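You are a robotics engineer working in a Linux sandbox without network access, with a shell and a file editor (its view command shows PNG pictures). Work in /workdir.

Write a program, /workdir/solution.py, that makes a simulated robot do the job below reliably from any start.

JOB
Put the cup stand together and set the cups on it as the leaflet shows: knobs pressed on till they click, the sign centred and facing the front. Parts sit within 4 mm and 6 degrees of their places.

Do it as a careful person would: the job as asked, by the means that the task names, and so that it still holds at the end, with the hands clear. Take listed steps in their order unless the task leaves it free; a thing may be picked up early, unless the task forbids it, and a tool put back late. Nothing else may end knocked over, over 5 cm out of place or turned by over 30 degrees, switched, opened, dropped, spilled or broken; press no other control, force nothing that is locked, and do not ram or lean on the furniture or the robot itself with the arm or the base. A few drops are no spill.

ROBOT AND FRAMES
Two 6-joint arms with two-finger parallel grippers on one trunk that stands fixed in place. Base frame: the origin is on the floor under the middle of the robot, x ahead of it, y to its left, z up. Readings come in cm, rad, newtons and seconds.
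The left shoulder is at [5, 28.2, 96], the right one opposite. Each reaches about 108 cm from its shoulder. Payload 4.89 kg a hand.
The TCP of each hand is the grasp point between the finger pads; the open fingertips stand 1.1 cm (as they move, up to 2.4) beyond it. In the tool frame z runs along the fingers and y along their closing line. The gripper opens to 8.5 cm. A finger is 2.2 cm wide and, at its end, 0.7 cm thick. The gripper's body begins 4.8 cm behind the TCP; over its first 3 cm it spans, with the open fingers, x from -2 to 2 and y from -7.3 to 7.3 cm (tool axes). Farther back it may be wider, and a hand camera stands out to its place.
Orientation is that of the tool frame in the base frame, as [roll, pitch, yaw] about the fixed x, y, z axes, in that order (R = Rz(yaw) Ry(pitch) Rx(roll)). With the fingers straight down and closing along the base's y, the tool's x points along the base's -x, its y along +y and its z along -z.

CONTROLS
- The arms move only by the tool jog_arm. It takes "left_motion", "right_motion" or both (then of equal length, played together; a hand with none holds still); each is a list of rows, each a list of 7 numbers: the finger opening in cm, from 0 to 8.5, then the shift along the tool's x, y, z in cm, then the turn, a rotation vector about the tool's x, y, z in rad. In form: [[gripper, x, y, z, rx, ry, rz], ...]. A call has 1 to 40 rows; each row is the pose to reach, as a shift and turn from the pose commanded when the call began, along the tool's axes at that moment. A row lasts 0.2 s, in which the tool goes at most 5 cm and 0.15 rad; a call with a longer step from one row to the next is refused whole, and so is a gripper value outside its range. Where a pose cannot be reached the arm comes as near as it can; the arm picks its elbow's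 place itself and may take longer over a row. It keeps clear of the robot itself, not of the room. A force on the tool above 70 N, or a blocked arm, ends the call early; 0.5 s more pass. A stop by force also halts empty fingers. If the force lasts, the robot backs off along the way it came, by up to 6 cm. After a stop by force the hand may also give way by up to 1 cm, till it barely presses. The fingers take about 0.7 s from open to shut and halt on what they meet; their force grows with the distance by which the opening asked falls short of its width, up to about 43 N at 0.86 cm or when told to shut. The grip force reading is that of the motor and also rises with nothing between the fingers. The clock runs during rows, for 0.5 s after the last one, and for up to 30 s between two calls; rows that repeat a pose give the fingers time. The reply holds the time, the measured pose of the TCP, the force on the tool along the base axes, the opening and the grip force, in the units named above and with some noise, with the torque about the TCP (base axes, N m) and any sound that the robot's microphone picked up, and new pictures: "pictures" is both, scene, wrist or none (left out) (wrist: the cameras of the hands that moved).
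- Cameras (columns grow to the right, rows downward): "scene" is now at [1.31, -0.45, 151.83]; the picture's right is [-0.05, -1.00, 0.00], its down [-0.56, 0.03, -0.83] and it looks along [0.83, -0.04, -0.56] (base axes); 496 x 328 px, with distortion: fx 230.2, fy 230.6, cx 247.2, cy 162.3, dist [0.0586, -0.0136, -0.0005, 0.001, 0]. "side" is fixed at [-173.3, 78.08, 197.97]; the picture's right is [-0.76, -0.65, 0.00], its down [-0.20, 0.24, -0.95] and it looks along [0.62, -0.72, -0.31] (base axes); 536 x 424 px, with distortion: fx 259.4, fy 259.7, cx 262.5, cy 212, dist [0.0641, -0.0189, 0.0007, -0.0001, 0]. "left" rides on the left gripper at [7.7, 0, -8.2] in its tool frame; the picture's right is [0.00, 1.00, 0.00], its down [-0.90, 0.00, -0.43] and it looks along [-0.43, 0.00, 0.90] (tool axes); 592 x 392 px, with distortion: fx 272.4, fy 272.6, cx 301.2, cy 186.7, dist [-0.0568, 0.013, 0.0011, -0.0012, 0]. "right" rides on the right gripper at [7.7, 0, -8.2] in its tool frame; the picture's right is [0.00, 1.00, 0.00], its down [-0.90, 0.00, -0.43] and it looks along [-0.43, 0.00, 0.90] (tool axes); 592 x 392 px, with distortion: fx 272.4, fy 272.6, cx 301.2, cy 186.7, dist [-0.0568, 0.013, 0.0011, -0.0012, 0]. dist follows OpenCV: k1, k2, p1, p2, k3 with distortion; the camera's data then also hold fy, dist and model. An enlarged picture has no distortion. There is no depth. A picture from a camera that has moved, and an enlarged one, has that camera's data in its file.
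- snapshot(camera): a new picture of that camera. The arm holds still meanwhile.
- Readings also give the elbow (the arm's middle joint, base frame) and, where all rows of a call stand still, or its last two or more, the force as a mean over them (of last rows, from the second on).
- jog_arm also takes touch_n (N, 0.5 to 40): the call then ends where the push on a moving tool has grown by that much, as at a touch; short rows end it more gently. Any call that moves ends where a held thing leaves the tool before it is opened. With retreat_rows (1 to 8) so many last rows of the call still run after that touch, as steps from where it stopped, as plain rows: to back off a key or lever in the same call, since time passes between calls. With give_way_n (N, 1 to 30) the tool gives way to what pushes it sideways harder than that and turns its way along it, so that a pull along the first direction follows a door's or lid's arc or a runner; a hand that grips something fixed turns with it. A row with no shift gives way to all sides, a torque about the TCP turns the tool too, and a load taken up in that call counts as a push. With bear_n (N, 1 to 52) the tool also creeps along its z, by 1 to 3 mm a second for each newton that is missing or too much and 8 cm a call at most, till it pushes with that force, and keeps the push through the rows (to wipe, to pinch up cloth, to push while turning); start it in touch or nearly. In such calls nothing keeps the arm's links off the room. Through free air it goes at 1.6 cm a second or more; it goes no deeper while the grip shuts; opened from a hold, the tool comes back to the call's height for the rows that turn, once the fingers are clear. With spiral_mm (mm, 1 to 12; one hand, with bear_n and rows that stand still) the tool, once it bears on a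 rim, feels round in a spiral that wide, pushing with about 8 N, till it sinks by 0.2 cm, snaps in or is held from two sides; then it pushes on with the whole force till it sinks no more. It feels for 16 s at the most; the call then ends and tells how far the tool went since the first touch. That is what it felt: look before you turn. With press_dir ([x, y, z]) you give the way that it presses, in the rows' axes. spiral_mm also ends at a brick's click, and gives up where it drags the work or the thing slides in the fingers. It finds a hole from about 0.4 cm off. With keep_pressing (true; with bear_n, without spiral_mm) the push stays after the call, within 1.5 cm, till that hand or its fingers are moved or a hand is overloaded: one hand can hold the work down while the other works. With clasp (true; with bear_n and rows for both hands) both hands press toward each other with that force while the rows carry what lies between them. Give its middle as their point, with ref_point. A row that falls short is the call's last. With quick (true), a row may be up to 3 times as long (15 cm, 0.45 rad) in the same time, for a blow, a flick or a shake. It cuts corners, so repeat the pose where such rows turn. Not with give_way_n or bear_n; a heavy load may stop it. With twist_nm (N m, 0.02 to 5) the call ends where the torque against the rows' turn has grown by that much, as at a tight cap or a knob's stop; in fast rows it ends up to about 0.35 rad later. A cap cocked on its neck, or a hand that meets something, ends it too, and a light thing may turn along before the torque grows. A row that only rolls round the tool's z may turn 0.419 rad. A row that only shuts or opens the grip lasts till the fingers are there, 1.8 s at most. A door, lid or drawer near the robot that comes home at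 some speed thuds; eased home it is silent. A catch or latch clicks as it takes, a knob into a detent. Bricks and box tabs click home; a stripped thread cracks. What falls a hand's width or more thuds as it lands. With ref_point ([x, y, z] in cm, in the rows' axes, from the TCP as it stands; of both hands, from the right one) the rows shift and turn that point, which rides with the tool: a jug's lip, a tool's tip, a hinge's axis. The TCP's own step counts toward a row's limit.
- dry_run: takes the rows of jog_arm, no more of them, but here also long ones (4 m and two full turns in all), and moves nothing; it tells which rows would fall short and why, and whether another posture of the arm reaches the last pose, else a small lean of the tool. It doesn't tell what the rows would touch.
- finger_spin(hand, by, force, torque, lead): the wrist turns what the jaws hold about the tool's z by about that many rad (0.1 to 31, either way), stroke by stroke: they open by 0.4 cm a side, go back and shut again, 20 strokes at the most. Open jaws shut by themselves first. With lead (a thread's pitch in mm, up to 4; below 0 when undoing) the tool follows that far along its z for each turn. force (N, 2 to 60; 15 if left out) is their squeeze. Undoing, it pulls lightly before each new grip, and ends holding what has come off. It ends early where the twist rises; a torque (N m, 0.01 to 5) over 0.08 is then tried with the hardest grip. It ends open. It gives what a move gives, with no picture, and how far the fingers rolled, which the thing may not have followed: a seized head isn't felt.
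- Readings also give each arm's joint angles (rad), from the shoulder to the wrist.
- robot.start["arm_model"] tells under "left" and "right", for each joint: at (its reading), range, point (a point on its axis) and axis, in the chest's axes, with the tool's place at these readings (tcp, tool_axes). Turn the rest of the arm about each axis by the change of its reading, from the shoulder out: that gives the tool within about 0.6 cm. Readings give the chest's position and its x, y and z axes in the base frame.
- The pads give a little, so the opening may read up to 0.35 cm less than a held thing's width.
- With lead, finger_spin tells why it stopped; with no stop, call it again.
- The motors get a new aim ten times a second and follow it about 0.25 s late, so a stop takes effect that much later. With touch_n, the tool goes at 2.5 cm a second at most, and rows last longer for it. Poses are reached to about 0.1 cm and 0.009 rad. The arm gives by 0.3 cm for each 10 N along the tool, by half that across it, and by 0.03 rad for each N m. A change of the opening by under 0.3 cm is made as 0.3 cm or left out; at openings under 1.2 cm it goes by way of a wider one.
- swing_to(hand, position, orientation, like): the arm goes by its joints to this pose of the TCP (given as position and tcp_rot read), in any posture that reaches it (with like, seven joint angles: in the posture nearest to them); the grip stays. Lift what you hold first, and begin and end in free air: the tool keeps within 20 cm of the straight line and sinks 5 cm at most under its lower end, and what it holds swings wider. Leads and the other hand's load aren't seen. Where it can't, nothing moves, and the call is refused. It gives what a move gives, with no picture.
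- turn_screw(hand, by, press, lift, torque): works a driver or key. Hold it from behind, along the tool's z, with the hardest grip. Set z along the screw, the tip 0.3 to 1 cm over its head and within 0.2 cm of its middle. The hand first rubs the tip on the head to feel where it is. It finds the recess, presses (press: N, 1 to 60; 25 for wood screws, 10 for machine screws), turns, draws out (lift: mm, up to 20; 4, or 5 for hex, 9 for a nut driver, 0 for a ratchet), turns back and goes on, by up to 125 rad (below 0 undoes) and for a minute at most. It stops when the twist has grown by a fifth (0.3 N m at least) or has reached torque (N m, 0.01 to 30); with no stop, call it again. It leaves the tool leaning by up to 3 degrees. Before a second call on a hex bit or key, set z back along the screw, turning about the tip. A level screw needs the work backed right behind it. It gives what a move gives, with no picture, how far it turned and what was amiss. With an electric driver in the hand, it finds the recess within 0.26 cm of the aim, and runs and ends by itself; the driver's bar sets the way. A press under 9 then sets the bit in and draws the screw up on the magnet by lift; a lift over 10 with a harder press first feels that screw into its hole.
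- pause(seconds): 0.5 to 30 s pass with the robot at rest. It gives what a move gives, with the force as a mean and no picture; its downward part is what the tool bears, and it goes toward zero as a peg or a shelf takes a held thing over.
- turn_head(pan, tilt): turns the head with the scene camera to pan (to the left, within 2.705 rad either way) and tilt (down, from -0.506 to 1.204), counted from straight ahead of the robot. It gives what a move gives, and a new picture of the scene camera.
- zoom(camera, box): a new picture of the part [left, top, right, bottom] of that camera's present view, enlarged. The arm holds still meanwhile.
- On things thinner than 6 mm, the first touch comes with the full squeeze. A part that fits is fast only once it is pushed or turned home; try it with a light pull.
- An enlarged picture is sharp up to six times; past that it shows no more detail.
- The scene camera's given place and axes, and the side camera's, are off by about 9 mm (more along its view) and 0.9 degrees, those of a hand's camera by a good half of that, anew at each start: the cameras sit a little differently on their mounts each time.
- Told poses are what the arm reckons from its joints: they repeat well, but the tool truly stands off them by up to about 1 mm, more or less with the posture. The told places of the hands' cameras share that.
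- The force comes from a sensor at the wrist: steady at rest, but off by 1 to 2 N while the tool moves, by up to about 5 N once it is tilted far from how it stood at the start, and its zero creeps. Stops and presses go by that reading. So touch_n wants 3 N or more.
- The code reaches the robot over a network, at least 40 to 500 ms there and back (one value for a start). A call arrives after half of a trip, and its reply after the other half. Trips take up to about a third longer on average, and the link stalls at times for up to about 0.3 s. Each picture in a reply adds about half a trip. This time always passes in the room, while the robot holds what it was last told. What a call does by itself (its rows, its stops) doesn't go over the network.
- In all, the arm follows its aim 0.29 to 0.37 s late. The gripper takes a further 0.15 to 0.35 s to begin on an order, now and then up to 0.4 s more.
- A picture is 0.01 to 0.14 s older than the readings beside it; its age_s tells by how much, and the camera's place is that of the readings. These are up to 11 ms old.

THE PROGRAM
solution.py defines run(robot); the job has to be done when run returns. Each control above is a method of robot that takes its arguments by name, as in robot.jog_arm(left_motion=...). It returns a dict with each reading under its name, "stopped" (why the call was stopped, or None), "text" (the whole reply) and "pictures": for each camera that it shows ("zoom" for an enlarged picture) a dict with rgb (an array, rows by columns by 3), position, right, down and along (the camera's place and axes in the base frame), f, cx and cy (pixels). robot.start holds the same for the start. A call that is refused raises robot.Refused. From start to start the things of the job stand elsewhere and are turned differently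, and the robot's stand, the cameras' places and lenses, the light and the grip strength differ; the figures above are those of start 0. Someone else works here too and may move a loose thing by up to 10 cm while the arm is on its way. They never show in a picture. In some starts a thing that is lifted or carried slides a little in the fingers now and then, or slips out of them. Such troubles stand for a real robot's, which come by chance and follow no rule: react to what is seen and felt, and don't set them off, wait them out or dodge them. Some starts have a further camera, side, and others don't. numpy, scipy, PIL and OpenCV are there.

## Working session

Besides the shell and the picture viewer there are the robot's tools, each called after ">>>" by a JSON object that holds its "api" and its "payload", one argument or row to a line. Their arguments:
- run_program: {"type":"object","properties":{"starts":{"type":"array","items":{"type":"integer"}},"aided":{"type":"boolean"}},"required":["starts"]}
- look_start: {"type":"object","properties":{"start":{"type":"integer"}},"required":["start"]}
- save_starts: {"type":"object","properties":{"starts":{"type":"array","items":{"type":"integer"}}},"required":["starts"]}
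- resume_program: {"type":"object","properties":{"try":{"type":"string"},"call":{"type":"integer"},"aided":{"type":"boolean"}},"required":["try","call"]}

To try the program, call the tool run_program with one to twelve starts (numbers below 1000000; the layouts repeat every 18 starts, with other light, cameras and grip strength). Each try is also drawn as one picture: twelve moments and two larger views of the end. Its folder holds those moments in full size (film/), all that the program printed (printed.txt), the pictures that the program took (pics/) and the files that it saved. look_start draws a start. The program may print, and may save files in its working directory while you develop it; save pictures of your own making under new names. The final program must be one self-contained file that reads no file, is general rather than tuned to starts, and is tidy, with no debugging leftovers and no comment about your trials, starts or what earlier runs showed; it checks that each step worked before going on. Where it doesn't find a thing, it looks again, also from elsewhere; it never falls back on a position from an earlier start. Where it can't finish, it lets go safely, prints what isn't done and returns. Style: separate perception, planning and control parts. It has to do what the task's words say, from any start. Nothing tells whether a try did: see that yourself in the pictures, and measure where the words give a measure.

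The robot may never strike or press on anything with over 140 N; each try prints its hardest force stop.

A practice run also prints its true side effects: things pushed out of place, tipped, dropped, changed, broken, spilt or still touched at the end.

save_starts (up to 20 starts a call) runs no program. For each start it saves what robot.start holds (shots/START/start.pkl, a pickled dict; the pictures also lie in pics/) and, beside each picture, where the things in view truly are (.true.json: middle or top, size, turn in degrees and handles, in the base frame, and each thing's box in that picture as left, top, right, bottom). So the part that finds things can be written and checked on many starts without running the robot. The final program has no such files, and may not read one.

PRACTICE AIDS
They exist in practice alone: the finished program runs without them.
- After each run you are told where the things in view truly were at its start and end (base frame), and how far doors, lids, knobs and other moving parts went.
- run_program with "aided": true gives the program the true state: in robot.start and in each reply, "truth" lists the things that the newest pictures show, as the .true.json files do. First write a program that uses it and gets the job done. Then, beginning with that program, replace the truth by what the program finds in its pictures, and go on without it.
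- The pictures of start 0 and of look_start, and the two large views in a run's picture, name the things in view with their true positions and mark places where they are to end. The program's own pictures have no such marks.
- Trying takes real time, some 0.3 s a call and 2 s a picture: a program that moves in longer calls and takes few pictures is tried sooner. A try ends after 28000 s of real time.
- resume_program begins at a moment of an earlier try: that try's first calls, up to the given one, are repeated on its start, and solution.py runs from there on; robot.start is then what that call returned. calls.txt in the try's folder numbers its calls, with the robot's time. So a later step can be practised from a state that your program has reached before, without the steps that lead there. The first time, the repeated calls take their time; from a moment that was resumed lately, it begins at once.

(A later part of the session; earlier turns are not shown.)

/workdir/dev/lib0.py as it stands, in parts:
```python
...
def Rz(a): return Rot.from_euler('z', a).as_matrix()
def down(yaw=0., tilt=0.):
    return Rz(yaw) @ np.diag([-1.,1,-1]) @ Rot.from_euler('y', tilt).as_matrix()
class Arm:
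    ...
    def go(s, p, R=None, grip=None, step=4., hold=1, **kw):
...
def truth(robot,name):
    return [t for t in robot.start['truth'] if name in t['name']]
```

>>> {"api": "run_program", "payload": {
  "starts": [0],
  "aided": true
}}

```text
start 0: the program ran to its end; ended at 38 s after 37 calls; force stops 0; side effects: none; picture: runs/003_start0/film.png
truly, at the start (base frame, cm): cup stand base middle [84.8, -2.9, 74.0], turned -96.0 degrees; stepped side middle [87.8, -22.4, 80.6], turned -86.0 degrees; sign post middle [74.8, -23.3, 83.0], turned -86.0 degrees; stepped side middle [88.2, -28.0, 80.6], turned -86.0 degrees; sign post middle [75.3, -28.9, 83.0], turned -86.0 degrees; stand shelf middle [77.2, 17.2, 73.6], turned -1.0 degrees; green sipping cup middle [72.4, -36.8, 74.6], turned -6.0 degrees; green sipping cup middle [84.0, -46.9, 74.6], turned -179.0 degrees; stand shelf middle [81.9, 27.3, 73.6], turned -4.0 degrees; white sipping cup middle [82.4, -36.5, 74.6], turned -169.0 degrees; white sipping cup middle [100.6, -43.1, 74.6], turned -2.0 degrees; stand shelf middle [75.7, 37.9, 73.6], turned -10.0 degrees; red sipping cup middle [92.7, -36.1, 74.6], turned -179.0 degrees; red sipping cup middle [75.5, -45.8, 74.6], turned 163.0 degrees; cup sign middle [64.4, -35.0, 76.3], turned -85.0 degrees; black knob middle [63.3, 6.9, 74.0], turned -104.0 degrees
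truly, at the end (base frame, cm): cup stand base middle [84.8, -2.9, 74.0], turned -96.0 degrees; stepped side middle [87.8, -22.4, 80.6], turned -86.0 degrees; sign post middle [74.8, -23.3, 83.0], turned -86.0 degrees; stepped side middle [88.2, -28.0, 80.6], turned -86.0 degrees; sign post middle [75.3, -28.9, 83.0], turned -86.0 degrees; stand shelf middle [77.2, 17.2, 73.6], turned -1.0 degrees; green sipping cup middle [72.4, -36.8, 74.6], turned -6.0 degrees; green sipping cup middle [84.0, -46.9, 74.6], turned -179.0 degrees; stand shelf middle [81.9, 27.3, 73.6], turned -4.0 degrees; white sipping cup middle [82.4, -36.5, 74.6], turned -169.0 degrees; white sipping cup middle [100.6, -43.1, 74.6], turned -2.0 degrees; stand shelf middle [75.7, 37.9, 73.6], turned -10.0 degrees; red sipping cup middle [92.7, -36.1, 74.6], turned -179.0 degrees; red sipping cup middle [75.5, -45.8, 74.6], turned 163.0 degrees; cup sign middle [64.4, -35.0, 76.3], turned -85.0 degrees; black knob middle [63.3, 6.9, 74.0], turned -104.0 degrees
, 95.99]
chest axes: [[1.0, 0.0001, 0.0], [-0.0001, 1.0, 0.0], [0.0, 0.0, 1.0]]
head pan, tilt: [-0.045, 0.593]
t: 29.7
left_position: [77.19, 13.78, 95.29]
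left_tcp_rot: [-3.141, -0.44, 1.571]
left_wrist_force: [-0.2, 1.0, 0.4]
left_wrist_torque: [-0.14, -0.04, 0.04]
left_opening: 8.51
left_grasp_force: 0.0
left_joint angles: [0.33, 0.826, 0.0, 0.904, 1.578, 1.986, -1.21]
left_elbow: [35.29, 31.21, 124.8]
right_position: [59.94, -39.96, 112.05]
right_tcp_rot: [-3.142, 0.007, -3.14]
right_wrist_force: [-0.8, 0.1, -0.6]
right_wrist_torque: [-0.01, -0.12, 0.02]
right_opening: 8.51
right_grasp_force: 0.0
right_joint angles: [-0.215, 0.07, 0.0, 1.559, 1.634, 1.569, -0.216]
right_elbow: [9.0, -41.9, 138.41]
left joints allow a turn about the tool's z of: [1.745, -4.189]
chest position: [0.01, -0.01, 95.99]
chest axes: [[1.0, -0.0001, 0.0], [0.0001, 1.0, 0.0], [0.0, 0.0, 1.0]]
head pan, tilt: [-0.045, 0.593]
t: 33.6
left_position: [59.48, 6.89, 83.17]
left_tcp_rot: [-3.14, 0.3, 3.141]
left_wrist_force: [0.5, 0.4, 1.8]
left_wrist_torque: [-0.02, 0.15, 0.0]
left_opening: 8.51
left_grasp_force: 0.0
left_joint angles: [0.415, 0.517, 0.0, 1.902, 2.695, 1.689, 0.4]
left_elbow: [24.89, 32.91, 132.89]
right_position: [59.94, -39.96, 112.04]
right_tcp_rot: [-3.142, 0.007, -3.14]
right_wrist_force: [-0.9, 0.1, -0.5]
right_wrist_torque: [0.0, -0.13, 0.01]
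right_opening: 8.51
right_grasp_force: 0.0
right_joint angles: [-0.215, 0.07, 0.0, 1.559, 1.634, 1.569, -0.216]
right_elbow: [9.0, -41.9, 138.41]
left joints allow a turn about the tool's z of: [3.316, -2.618]
chest position: [0.01, -0.01, 95.99]
chest axes: [[1.0, 0.0, 0.0], [0.0, 1.0, 0.0], [0.0, 0.0, 1.0]]
head pan, tilt: [-0.045, 0.593]
t: 36.9
left_position: [89.44, -9.97, 99.7]
left_tcp_rot: [3.142, 0.599, 3.142]
left_wrist_force: [0.2, 0.5, 1.7]
left_wrist_torque: [0.02, 0.2, 0.0]
left_opening: 8.51
left_grasp_force: 0.1
left_joint angles: [0.485, 1.119, 0.0, 0.456, 2.115, 1.838, 0.412]
left_elbow: [39.49, 23.5, 114.59]
right_position: [59.93, -39.98, 112.05]
right_tcp_rot: [-3.142, 0.007, -3.14]
right_wrist_force: [-0.7, 0.0, -0.6]
right_wrist_torque: [0.02, -0.1, 0.02]
right_opening: 8.51
right_grasp_force: 0.0
right_joint angles: [-0.215, 0.07, 0.0, 1.559, 1.634, 1.569, -0.216]
right_elbow: [9.0, -41.9, 138.41]
left joints allow a turn about the tool's z of: [3.316, -2.618]
chest position: [0.01, -0.01, 95.99]
chest axes: [[1.0, -0.0001, 0.0], [0.0001, 1.0, 0.0], [0.0, 0.0, 1.0]]
head pan, tilt: [-0.045, 0.593]
```

```bash
cd /workdir; cat > dev/sheet.py <<'EOF'
import sys,glob
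from PIL import Image, ImageDraw
def sheet(files,cols=3,out='/tmp/v.png',w=660):
    ims=[Image.open(f).convert('RGB') for f in files]
    ims=[i.resize((w,int(i.height*w/i.width)),Image.LANCZOS) for i in ims]
    h=max(i.height for i in ims)
    W=Image.new('RGB',(w*cols,h*((len(ims)+cols-1)//cols)))
    for k,i in enumerate(ims):
        ImageDraw.Draw(i).text((3,3),files[k].split('/')[-1],fill=(255,255,0))
        W.paste(i,((k%cols)*w,(k//cols)*h))
    W.save(out)
if __name__=='__main__':
    cols=int(sys.argv[1]); w=int(sys.argv[2]); sheet(sys.argv[4:],cols,sys.argv[3],w)
EOF
ls runs/003_start0/pics/*.png; grep -E "position|tcp_rot|t: " runs/003_start0/printed.txt | grep -v chest | head -40; python3 dev/sheet.py 3 660 /tmp/v.png $(ls runs/003_start0/pics/*zoom.png | head -9);python3 dev/sheet.py 2 800 /tmp/v1.png $(ls runs/003_start0/pics/*zoom.png | tail -4)
```

```text
runs/003_start0/pics/000_left.png
runs/003_start0/pics/000_right.png
runs/003_start0/pics/000_scene.png
runs/003_start0/pics/000_side.png
runs/003_start0/pics/005_right.png
runs/003_start0/pics/006_zoom.png
runs/003_start0/pics/008_right.png
runs/003_start0/pics/009_zoom.png
runs/003_start0/pics/013_right.png
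runs/003_start0/pics/014_zoom.png
runs/003_start0/pics/016_right.png
runs/003_start0/pics/017_zoom.png
runs/003_start0/pics/020_right.png
runs/003_start0/pics/021_zoom.png
runs/003_start0/pics/023_right.png
runs/003_start0/pics/024_zoom.png
runs/003_start0/pics/026_right.png
runs/003_start0/pics/027_zoom.png
runs/003_start0/pics/031_left.png
runs/003_start0/pics/032_zoom.png
runs/003_start0/pics/035_left.png
runs/003_start0/pics/036_zoom.png
runs/003_start0/pics/038_left.png
runs/003_start0/pics/039_zoom.png
runs/003_start0/pics/040_zoom.png
runs/003_start0/pics/041_zoom.png
runs/003_start0/pics/042_zoom.png
t: 6.4
left_position: [64.98, 32.29, 105.94]
left_tcp_rot: [-3.142, 0.0, -3.141]
right_position: [78.79, -2.91, 95.64]
right_tcp_rot: [-3.139, -0.002, -3.142]
head pan, tilt: [-0.045, 0.593]
t: 7.9
left_position: [65.0, 32.28, 105.93]
left_tcp_rot: [-3.142, 0.0, -3.141]
right_position: [81.9, -2.93, 95.91]
right_tcp_rot: [-3.14, -0.143, 3.141]
head pan, tilt: [-0.045, 0.593]
t: 12.2
left_position: [64.99, 32.27, 105.94]
left_tcp_rot: [-3.142, 0.0, -3.141]
right_position: [76.28, -25.04, 108.33]
right_tcp_rot: [-3.142, 0.002, -3.14]
head pan, tilt: [-0.045, 0.593]
t: 15.8
left_position: [64.99, 32.29, 105.94]
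left_tcp_rot: [-3.142, 0.0, -3.141]
right_position: [82.85, -8.67, 104.31]
right_tcp_rot: [-3.108, 0.302, 1.799]
head pan, tilt: [-0.045, 0.593]
t: 19.2
left_position: [64.99, 32.27, 105.93]
left_tcp_rot: [-3.142, 0.0, -3.141]
right_position: [73.29, -25.99, 104.15]
right_tcp_rot: [-3.14, 0.003, -3.14]
head pan, tilt: [-0.045, 0.593]
t: 21.9
left_position: [64.99, 32.27, 105.93]
left_tcp_rot: [-3.142, 0.0, -3.141]
right_position: [52.21, -34.97, 91.48]
right_tcp_rot: [-3.14, 0.396, 3.14]
head pan, tilt: [-0.045, 0.593]
t: 23.8
left_position: [64.99, 32.3, 105.94]
left_tcp_rot: [-3.142, 0.0, -3.141]
right_position: [63.25, -36.82, 90.02]
```

View /tmp/v.png

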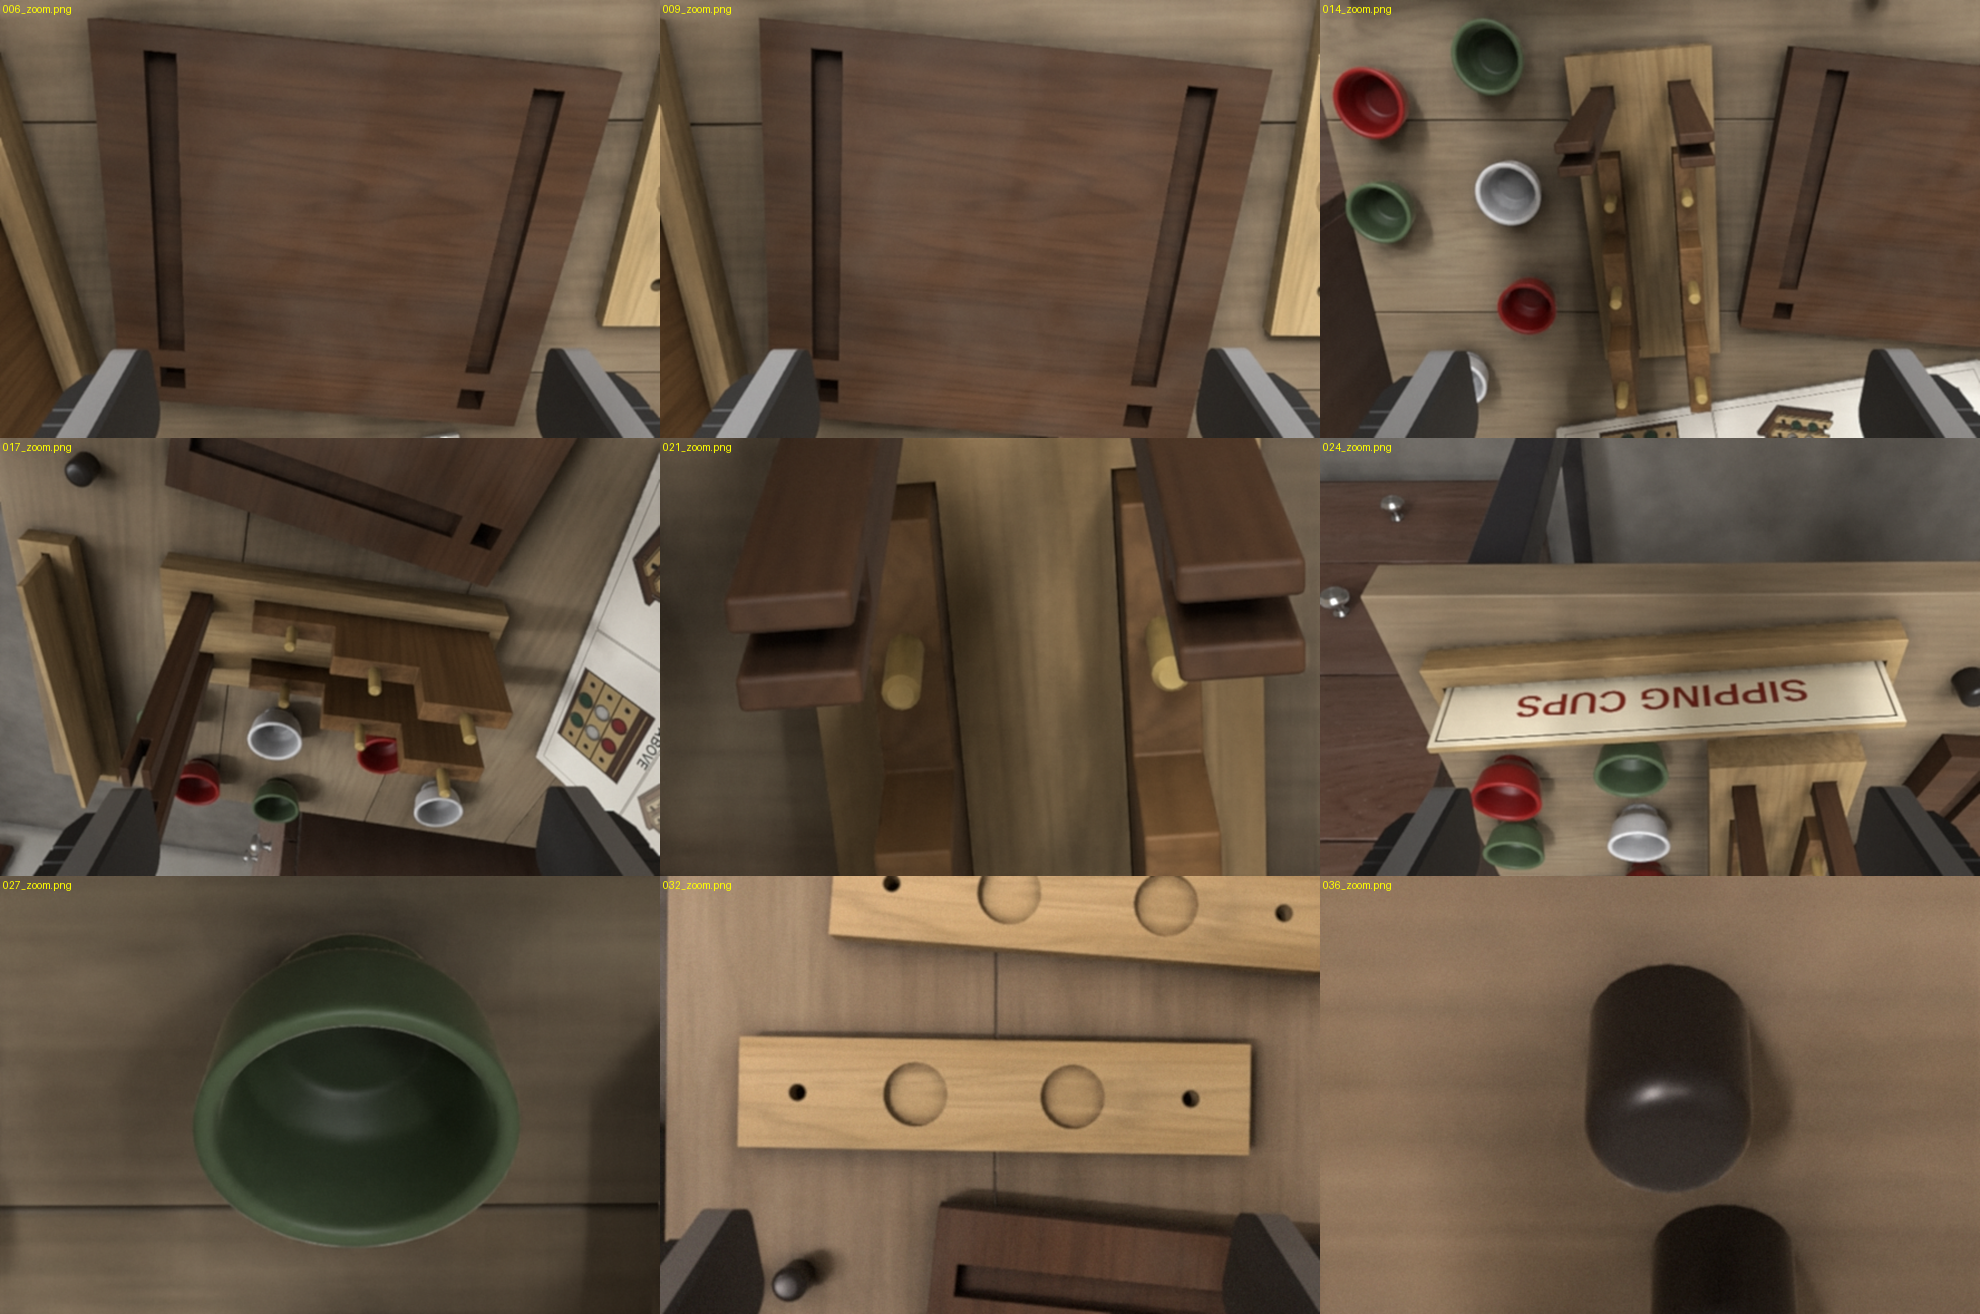

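View /tmp/v1.png

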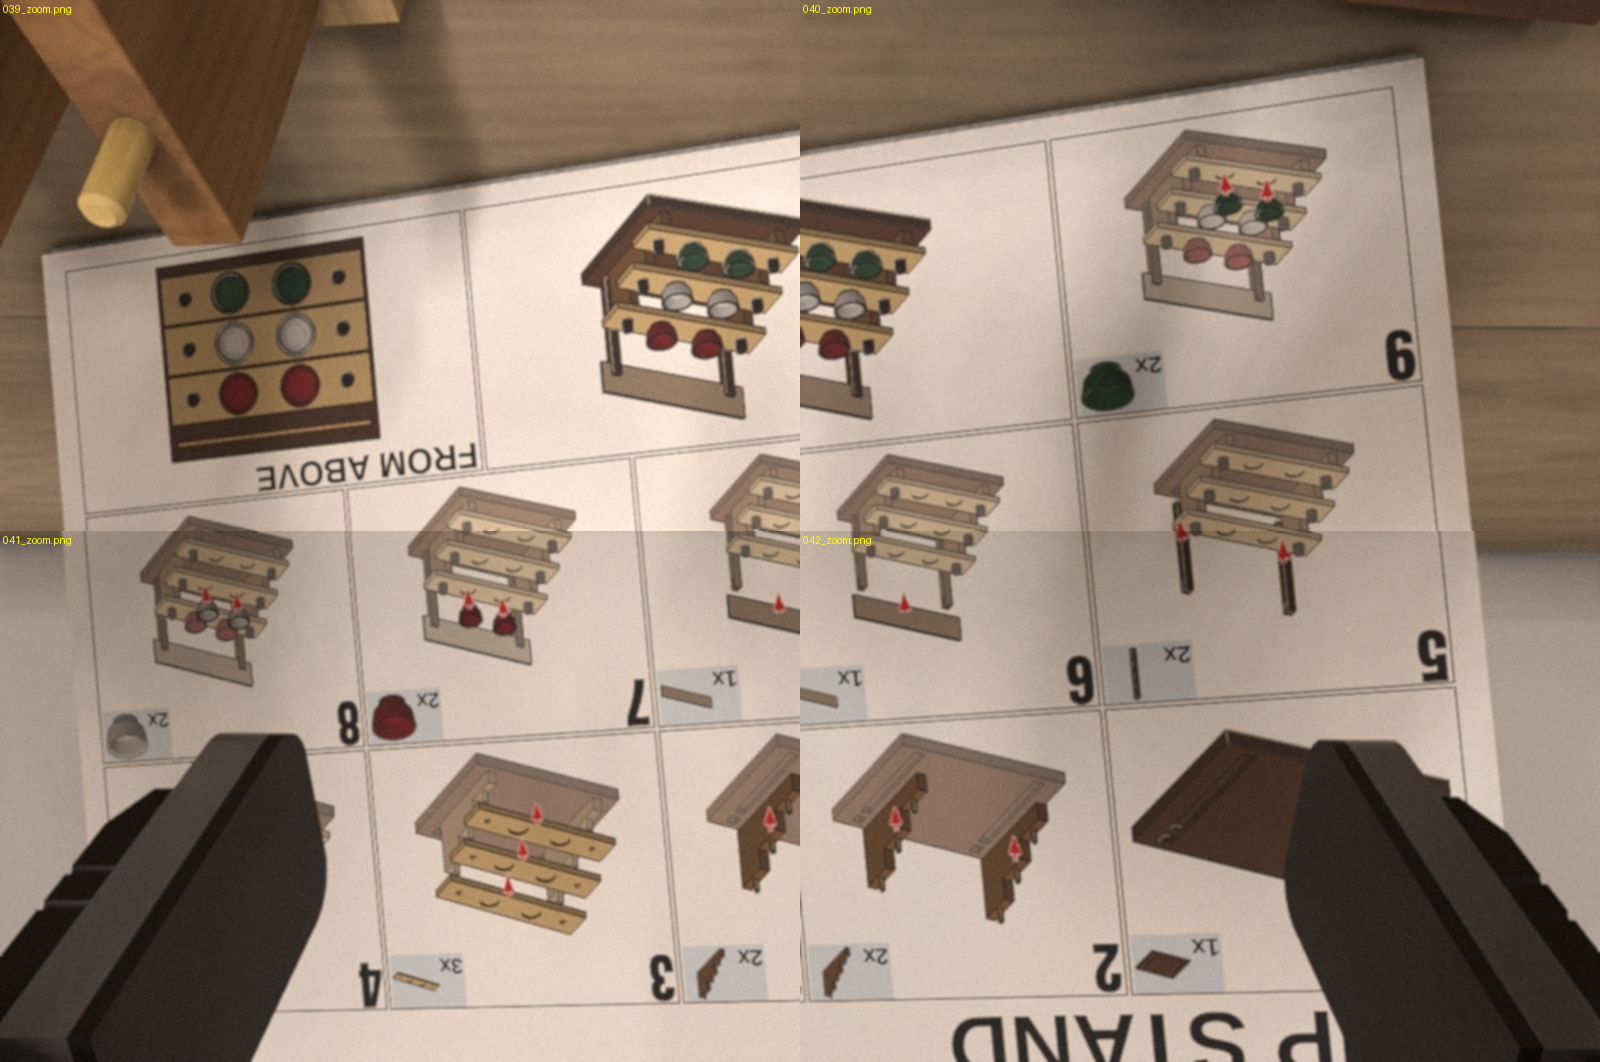

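```bash
cd /workdir; cat dev/lib0.py > solution.py; cat >> solution.py <<'EOF'
def run(robot):
    L=Arm(robot,'left'); A=Arm(robot,'right')
    b=truth(robot,'base')[0]; c=np.array(b['centre']); Rb=Rz(math.radians(b['yaw']))
    L.go(L.p+[0,8,5])
    A.go(A.p+[0,0,5])
    yaw=math.radians(b['yaw']+90)
    p=c+Rb@[11.6,-5,0]
    A.go([p[0]-5,p[1],100],down(yaw),grip=4.2)
    A.go([p[0],p[1],82])
    print(A.go([p[0],p[1],76.6],step=1,touch_n=6,pictures='wrist')['text'])
    print(A.go([p[0],p[1],74],step=1,touch_n=6)['text'])
    A.go(A.p+[0,0,0.9])
    print(A.go(A.p,grip=0,hold=3,pictures='wrist')['text'])
    for k in range(3):
        r=A.go(A.p+[-2.5,0,0],step=0.5); print(A.p,A.F,r['right_wrist_torque'],A.open)
    A.go(A.p,grip=4,hold=3)
    A.go(A.p+[0,0,15],pictures='both')
EOF
```

```text
(no output)
```

>>> {"api": "run_program", "payload": {
  "starts": [14,10,5],
  "aided": true
}}

```text
start 14: the program ran to its end; ended at 26 s after 13 calls; force stops 0; side effects: none; picture: runs/004_start14/film.png
truly, at the start (base frame, cm): cup stand base middle [94.7, 2.1, 74.0], turned -86.0 degrees; stepped side middle [93.8, -17.2, 80.6], turned -93.0 degrees; sign post middle [80.8, -16.6, 83.0], turned -93.0 degrees; stepped side middle [93.5, -22.8, 80.6], turned -93.0 degrees; sign post middle [80.5, -22.2, 83.0], turned -93.0 degrees; stand shelf middle [83.1, 21.9, 73.6], turned -3.0 degrees; green sipping cup middle [77.1, -29.8, 74.6], turned 177.0 degrees; green sipping cup middle [86.5, -39.2, 74.6], turned 163.0 degrees; stand shelf middle [85.2, 31.6, 73.6], turned 1.0 degrees; white sipping cup middle [88.6, -31.4, 74.6], turned 179.0 degrees; white sipping cup middle [97.1, -40.4, 74.6], turned -166.0 degrees; stand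 shelf middle [92.5, 42.3, 73.6], turned -13.0 degrees; red sipping cup middle [97.5, -30.6, 74.6], turned -171.0 degrees; red sipping cup middle [77.6, -39.5, 74.6], turned 161.0 degrees; cup sign middle [70.6, -30.9, 76.3], turned -88.0 degrees; black knob middle [79.1, 6.0, 74.0], turned -90.0 degrees
truly, at the end (base frame, cm): cup stand base middle [94.7, 2.1, 74.0], turned -86.0 degrees; stepped side middle [93.8, -17.2, 80.6], turned -93.0 degrees; sign post middle [80.8, -16.6, 83.0], turned -93.0 degrees; stepped side middle [93.5, -22.8, 80.6], turned -93.0 degrees; sign post middle [80.5, -22.2, 83.0], turned -93.0 degrees; stand shelf middle [83.1, 21.9, 73.6], turned -3.0 degrees; green sipping cup middle [77.1, -29.8, 74.6], turned 177.0 degrees; green sipping cup middle [86.5, -39.2, 74.6], turned 163.0 degrees; stand shelf middle [85.2, 31.6, 73.6], turned 1.0 degrees; white sipping cup middle [88.6, -31.4, 74.6], turned 179.0 degrees; white sipping cup middle [97.1, -40.4, 74.6], turned -166.0 degrees; stand shelf middle [92.5, 42.3, 73.6], turned -13.0 degrees; red sipping cup middle [97.5, -30.6, 74.6], turned -171.0 degrees; red sipping cup middle [77.6, -39.5, 74.6], turned 161.0 degrees; cup sign middle [70.6, -30.9, 76.3], turned -88.0 degrees; black knob middle [79.1, 6.0, 74.0], turned -90.0 degrees
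sp_force: 0.0
right_joint angles: [0.215, 1.292, 0.0, 0.44, 1.728, 1.573, 0.147]
right_elbow: [45.81, -32.61, 107.71]
right joints allow a turn about the tool's z of: [2.793, -3.142]
chest position: [-0.0, -0.01, 95.99]
chest axes: [[1.0, 0.0, 0.0], [0.0, 1.0, 0.0], [0.0, 0.0, 1.0]]
head pan, tilt: [0.101, 0.606]
stopped in row 7 (right hand): the force on the tool changed by as much as was asked; the commanded pose now lies on the row's line, as far along as the tool got
t: 12.3
left_position: [50.36, 32.49, 112.1]
left_tcp_rot: [3.141, 0.0, 3.14]
left_wrist_force: [0.1, -0.3, 0.0]
left_wrist_torque: [0.04, 0.02, -0.02]
left_opening: 8.51
left_grasp_force: 0.0
left_joint angles: [-0.089, -0.138, 0.0, 1.754, 1.616, 1.571, -0.091]
left_elbow: [0.29, 40.8, 138.11]
right_position: [90.55, -9.84, 77.18]
right_tcp_rot: [-3.142, -0.004, -3.072]
right_wrist_force: [-0.7, -0.2, 0.7]
right_wrist_torque: [0.02, -0.07, 0.0]
right_opening: 4.22
right_grasp_force: 0.1
right_joint angles: [0.215, 1.292, 0.0, 0.442, 1.73, 1.571, 0.145]
right_elbow: [45.81, -32.61, 107.71]
right joints allow a turn about the tool's z of: [2.793, -3.142]
chest position: [-0.01, -0.01, 95.99]
chest axes: [[1.0, 0.0, 0.0001], [0.0, 1.0, 0.0], [-0.0001, 0.0, 1.0]]
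head pan, tilt: [0.101, 0.606]
stopped in row 2 (right hand): the force on the tool changed by as much as was asked; the commanded pose now lies on the row's line, as far along as the tool got
t: 15.8
left_position: [50.37, 32.49, 112.1]
left_tcp_rot: [3.141, 0.0, 3.14]
left_wrist_force: [0.1, -0.1, 0.3]
left_mean force: [0.06, -0.21, -0.05]
left_wrist_torque: [0.02, 0.03, -0.03]
left_opening: 8.51
left_grasp_force: 0.0
left_joint angles: [-0.089, -0.138, 0.0, 1.754, 1.616, 1.571, -0.091]
left_elbow: [0.29, 40.8, 138.11]
right_position: [90.53, -9.85, 78.04]
right_tcp_rot: [-3.138, -0.004, -3.074]
right_wrist_force: [-0.2, -0.2, -0.3]
right_mean force: [-0.06, -0.11, -0.31]
right_wrist_torque: [0.02, -0.02, -0.01]
right_opening: 0.0
right_grasp_force: 19.7
right_joint angles: [0.216, 1.285, 0.0, 0.435, 1.716, 1.574, 0.147]
right_elbow: [45.7, -32.61, 108.01]
right joints allow a turn about the tool's z of: [2.793, -3.142]
chest position: [-0.0, -0.01, 95.99]
chest axes: [[1.0, 0.0, 0.0], [0.0, 1.0, 0.0], [0.0, 0.0, 1.0]]
head pan, tilt: [0.101, 0.606]
[88.06 -9.81 78.06] [ 0.2 -0.3 -0.3] [0.03, 0.04, -0.01] 0.0
[85.55 -9.83 78.08] [ 0.3 -0.1  0.1] [0.01, 0.04, -0.01] 0.0
[83.03 -9.9  78.08] [ 0.4  0.2 -0.2] [-0.04, 0.06, -0.01] 0.0

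start 10: the program ran to its end; ended at 27 s after 13 calls; force stops 0; side effects: none; picture: runs/004_start10/film.png
truly, at the start (base frame, cm): cup stand base middle [90.5, -7.8, 74.0], turned -98.0 degrees; stepped side middle [92.3, -27.4, 80.6], turned -90.0 degrees; sign post middle [79.3, -27.4, 83.0], turned -90.0 degrees; stepped side middle [92.3, -33.0, 80.6], turned -90.0 degrees; sign post middle [79.3, -33.0, 83.0], turned -90.0 degrees; stand shelf middle [84.4, 12.4, 73.6], turned 3.0 degrees; green sipping cup middle [77.6, -39.9, 74.6], turned -171.0 degrees; green sipping cup middle [89.0, -50.6, 74.6], turned 158.0 degrees; stand shelf middle [85.2, 23.2, 73.6], turned -1.0 degrees; white sipping cup middle [87.9, -41.5, 74.6], turned -171.0 degrees; white sipping cup middle [106.4, -44.0, 74.6], turned 172.0 degrees; stand shelf middle [80.9, 31.5, 73.6], turned 5.0 degrees; red sipping cup middle [97.3, -42.1, 74.6], turned 160.0 degrees; red sipping cup middle [81.6, -51.1, 74.6], turned -176.0 degrees; cup sign middle [69.4, -37.2, 76.3], turned -85.0 degrees; black knob middle [68.7, -5.4, 74.0], turned -121.0 degrees
truly, at the end (base frame, cm): cup stand base middle [90.5, -7.8, 74.0], turned -98.0 degrees; stepped side middle [92.3, -27.4, 80.6], turned -90.0 degrees; sign post middle [79.3, -27.4, 83.0], turned -90.0 degrees; stepped side middle [92.3, -33.0, 80.6], turned -90.0 degrees; sign post middle [79.3, -33.0, 83.0], turned -90.0 degrees; stand shelf middle [84.4, 12.4, 73.6], turned 3.0 degrees; green sipping cup middle [77.6, -39.9, 74.6], turned -171.0 degrees; green sipping cup middle [89.0, -50.6, 74.6], turned 158.0 degrees; stand shelf middle [85.2, 23.2, 73.6], turned -1.0 degrees; white sipping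 cup middle [87.9, -41.5, 74.6], turned -171.0 degrees; white sipping cup middle [106.4, -44.0, 74.6], turned 172.0 degrees; stand shelf middle [80.9, 31.5, 73.6], turned 5.0 degrees; red sipping cup middle [97.3, -42.1, 74.6], turned 160.0 degrees; red sipping cup middle [81.6, -51.1, 74.6], turned -176.0 degrees; cup sign middle [69.4, -37.2, 76.3], turned -85.0 degrees; black knob middle [68.7, -5.4, 74.0], turned -121.0 degrees
ght_grasp_force: 0.0
right_joint angles: [0.126, 0.988, 0.0, 1.058, 2.042, 1.569, 0.265]
right_elbow: [41.12, -36.89, 119.4]
right joints allow a turn about the tool's z of: [2.793, -3.316]
chest position: [-0.0, 0.0, 95.99]
chest axes: [[1.0, 0.0, 0.0], [0.0, 1.0, 0.0], [0.0, 0.0, 1.0]]
head pan, tilt: [-0.119, 0.763]
stopped in row 7 (right hand): the force on the tool changed by as much as was asked; the commanded pose now lies on the row's line, as far along as the tool got
t: 12.5
left_position: [55.07, 18.23, 104.96]
left_tcp_rot: [-3.141, 0.0, 3.14]
left_wrist_force: [0.1, -0.2, 0.0]
left_wrist_torque: [0.02, 0.01, -0.01]
left_opening: 8.52
left_grasp_force: 0.1
left_joint angles: [0.202, 0.112, 0.0, 1.693, 1.805, 1.571, 0.201]
left_elbow: [10.49, 40.4, 138.21]
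right_position: [83.99, -18.58, 77.3]
right_tcp_rot: [3.14, -0.004, 3.002]
right_wrist_force: [-0.2, -0.2, 1.9]
right_wrist_torque: [0.08, -0.03, 0.0]
right_opening: 4.2
right_grasp_force: 0.1
right_joint angles: [0.126, 0.988, 0.0, 1.058, 2.042, 1.567, 0.264]
right_elbow: [41.12, -36.89, 119.4]
right joints allow a turn about the tool's z of: [2.793, -3.316]
chest position: [-0.0, 0.0, 95.99]
chest axes: [[1.0, 0.0, 0.0], [0.0, 1.0, 0.0], [0.0, 0.0, 1.0]]
head pan, tilt: [-0.119, 0.763]
stopped in row 2 (right hand): the force on the tool changed by as much as was asked; the commanded pose now lies on the row's line, as far along as the tool got
t: 16.1
left_position: [55.07, 18.23, 104.96]
left_tcp_rot: [-3.141, 0.0, 3.14]
left_wrist_force: [-0.2, 0.0, -0.1]
left_mean force: [-0.06, -0.16, 0.06]
left_wrist_torque: [-0.01, -0.04, -0.01]
left_opening: 8.52
left_grasp_force: 0.0
left_joint angles: [0.202, 0.112, 0.0, 1.693, 1.805, 1.571, 0.201]
left_elbow: [10.49, 40.4, 138.21]
right_position: [83.94, -18.59, 78.11]
right_tcp_rot: [3.142, -0.004, 3.002]
right_wrist_force: [-0.2, -0.1, -0.3]
right_mean force: [-0.21, -0.03, -0.29]
right_wrist_torque: [0.03, -0.02, -0.01]
right_opening: 0.0
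right_grasp_force: 29.9
right_joint angles: [0.126, 0.977, 0.0, 1.054, 2.028, 1.569, 0.265]
right_elbow: [40.89, -36.9, 119.8]
right joints allow a turn about the tool's z of: [2.793, -3.316]
chest position: [-0.0, 0.0, 95.99]
chest axes: [[1.0, 0.0, 0.0], [0.0, 1.0, 0.0], [0.0, 0.0, 1.0]]
head pan, tilt: [-0.119, 0.763]
[ 81.47 -18.64  78.16] [ 0.3 -0.2  0. ] [0.03, 0.07, -0.01] 0.0
[ 78.97 -18.6   78.16] [ 0.3 -0.2  0.1] [0.04, 0.04, 0.01] 0.0
[ 76.48 -18.65  78.14] [ 0.3 -0.4  0. ] [0.09, 0.06, -0.02] 0.0

start 5: the program ran to its end; ended at 26 s after 13 calls; force stops 0; side effects: none; picture: runs/004_start5/film.png
truly, at the start (base frame, cm): cup stand base middle [94.4, -12.6, 74.0], turned -91.0 degrees; stepped side middle [91.8, -32.1, 80.6], turned -93.0 degrees; sign post middle [78.8, -31.5, 83.0], turned -93.0 degrees; stepped side middle [91.6, -37.7, 80.6], turned -93.0 degrees; sign post middle [78.6, -37.1, 83.0], turned -93.0 degrees; stand shelf middle [82.0, 6.9, 73.6], turned -180.0 degrees; green sipping cup middle [81.0, -46.2, 74.6], turned 179.0 degrees; green sipping cup middle [87.5, -55.1, 74.6], turned 174.0 degrees; stand shelf middle [82.7, 15.5, 73.6], turned -4.0 degrees; white sipping cup middle [87.9, -46.7, 74.6], turned -172.0 degrees; white sipping cup middle [98.5, -54.4, 74.6], turned -54.0 degrees; stand shelf middle [85.9, 27.6, 73.6], turned 13.0 degrees; red sipping cup middle [96.3, -47.0, 74.6], turned -179.0 degrees; red sipping cup middle [78.9, -53.5, 74.6], turned -170.0 degrees; cup sign middle [69.8, -44.7, 76.3], turned -95.0 degrees; black knob middle [72.6, 0.9, 74.0], turned -83.0 degrees
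truly, at the end (base frame, cm): cup stand base middle [94.4, -12.6, 74.0], turned -91.0 degrees; stepped side middle [91.8, -32.1, 80.6], turned -93.0 degrees; sign post middle [78.8, -31.5, 83.0], turned -93.0 degrees; stepped side middle [91.6, -37.7, 80.6], turned -93.0 degrees; sign post middle [78.6, -37.1, 83.0], turned -93.0 degrees; stand shelf middle [82.0, 6.9, 73.6], turned -180.0 degrees; green sipping cup middle [81.0, -46.2, 74.6], turned 179.0 degrees; green sipping cup middle [87.5, -55.1, 74.6], turned 174.0 degrees; stand shelf middle [82.7, 15.5, 73.6], turned -4.0 degrees; white sipping cup middle [87.9, -46.7, 74.6], turned -172.0 degrees; white sipping cup middle [98.5, -54.4, 74.6], turned -54.0 degrees; stand shelf middle [85.9, 27.6, 73.6], turned 13.0 degrees; red sipping cup middle [96.3, -47.0, 74.6], turned -179.0 degrees; red sipping cup middle [78.9, -53.5, 74.6], turned -170.0 degrees; cup sign middle [69.8, -44.7, 76.3], turned -95.0 degrees; black knob middle [72.6, 0.9, 74.0], turned -83.0 degrees
t_grasp_force: 0.0
right_joint angles: [0.054, 1.089, 0.0, 0.852, 1.939, 1.571, 0.072]
right_elbow: [43.59, -39.29, 115.7]
right joints allow a turn about the tool's z of: [2.967, -3.142]
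chest position: [-0.02, 0.01, 96.0]
chest axes: [[1.0, 0.0, 0.0], [0.0, 1.0, 0.0], [0.0, 0.0, 1.0]]
head pan, tilt: [-0.187, 0.738]
stopped in row 7 (right hand): the force on the tool changed by as much as was asked; the commanded pose now lies on the row's line, as far along as the tool got
t: 12.2
left_position: [64.25, 15.61, 106.03]
left_tcp_rot: [3.141, 0.0, 3.141]
left_wrist_force: [-0.3, -0.2, -0.4]
left_wrist_torque: [0.04, -0.07, 0.01]
left_opening: 8.51
left_grasp_force: 0.1
left_joint angles: [0.215, 0.33, 0.0, 1.395, 1.724, 1.571, 0.215]
left_elbow: [19.3, 38.42, 136.21]
right_position: [89.26, -24.07, 77.2]
right_tcp_rot: [3.14, -0.003, 3.124]
right_wrist_force: [-0.8, -1.1, 1.3]
right_wrist_torque: [0.16, -0.11, 0.01]
right_opening: 4.22
right_grasp_force: 0.7
right_joint angles: [0.054, 1.089, 0.0, 0.852, 1.939, 1.569, 0.072]
right_elbow: [43.59, -39.29, 115.7]
right joints allow a turn about the tool's z of: [2.967, -3.142]
chest position: [-0.02, 0.01, 96.0]
chest axes: [[1.0, 0.0, 0.0], [0.0, 1.0, 0.0], [0.0, 0.0, 1.0]]
head pan, tilt: [-0.187, 0.738]
stopped in row 2 (right hand): the force on the tool changed by as much as was asked; the commanded pose now lies on the row's line, as far along as the tool got
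t: 15.6
left_position: [64.25, 15.61, 106.03]
left_tcp_rot: [3.141, 0.0, 3.141]
left_wrist_force: [-0.4, -0.3, -0.2]
left_mean force: [-0.23, -0.19, -0.04]
left_wrist_torque: [0.04, -0.07, 0.01]
left_opening: 8.51
left_grasp_force: 0.1
left_joint angles: [0.215, 0.33, 0.0, 1.395, 1.724, 1.571, 0.215]
left_elbow: [19.3, 38.42, 136.21]
right_position: [89.28, -24.1, 78.09]
right_tcp_rot: [-3.14, -0.004, 3.124]
right_wrist_force: [-0.9, -0.9, -0.8]
right_mean force: [-0.92, -0.84, -0.92]
right_wrist_torque: [0.12, -0.13, 0.01]
right_opening: 0.0
right_grasp_force: 20.6
right_joint angles: [0.054, 1.08, 0.0, 0.846, 1.923, 1.571, 0.072]
right_elbow: [43.4, -39.31, 116.0]
right joints allow a turn about the tool's z of: [2.967, -3.142]
chest position: [-0.02, 0.01, 96.0]
chest axes: [[1.0, 0.0, 0.0], [0.0, 1.0, 0.0], [0.0, 0.0, 1.0]]
head pan, tilt: [-0.187, 0.738]
[ 86.79 -24.13  78.1 ] [-0.1 -0.7  0.6] [0.12, -0.05, 0.03] 0.0
[ 84.28 -24.13  78.07] [-0.3 -0.6  0.2] [0.09, -0.05, 0.02] 0.0
[ 81.79 -24.04  78.05] [ 0.3 -0.5  0.9] [0.08, 0.03, 0.01] 0.0
```

```bash
cd /workdir; ls runs; grep -vE "left_|chest|head|elbow" runs/004_start14/printed.txt
```

```text
002_start0
003_start0
004_start10
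004_start14
004_start5
t: 11.0
right_position: [90.56, -9.83, 77.19]
right_tcp_rot: [-3.14, -0.004, -3.074]
right_wrist_force: [-0.4, -0.7, 1.7]
right_wrist_torque: [0.02, -0.01, -0.02]
right_opening: 4.22
right_grasp_force: 0.0
right_joint angles: [0.215, 1.292, 0.0, 0.44, 1.728, 1.573, 0.147]
right joints allow a turn about the tool's z of: [2.793, -3.142]
stopped in row 7 (right hand): the force on the tool changed by as much as was asked; the commanded pose now lies on the row's line, as far along as the tool got
t: 12.3
right_position: [90.55, -9.84, 77.18]
right_tcp_rot: [-3.142, -0.004, -3.072]
right_wrist_force: [-0.7, -0.2, 0.7]
right_wrist_torque: [0.02, -0.07, 0.0]
right_opening: 4.22
right_grasp_force: 0.1
right_joint angles: [0.215, 1.292, 0.0, 0.442, 1.73, 1.571, 0.145]
right joints allow a turn about the tool's z of: [2.793, -3.142]
stopped in row 2 (right hand): the force on the tool changed by as much as was asked; the commanded pose now lies on the row's line, as far along as the tool got
t: 15.8
right_position: [90.53, -9.85, 78.04]
right_tcp_rot: [-3.138, -0.004, -3.074]
right_wrist_force: [-0.2, -0.2, -0.3]
right_mean force: [-0.06, -0.11, -0.31]
right_wrist_torque: [0.02, -0.02, -0.01]
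right_opening: 0.0
right_grasp_force: 19.7
right_joint angles: [0.216, 1.285, 0.0, 0.435, 1.716, 1.574, 0.147]
right joints allow a turn about the tool's z of: [2.793, -3.142]
[88.06 -9.81 78.06] [ 0.2 -0.3 -0.3] [0.03, 0.04, -0.01] 0.0
[85.55 -9.83 78.08] [ 0.3 -0.1  0.1] [0.01, 0.04, -0.01] 0.0
[83.03 -9.9  78.08] [ 0.4  0.2 -0.2] [-0.04, 0.06, -0.01] 0.0
```

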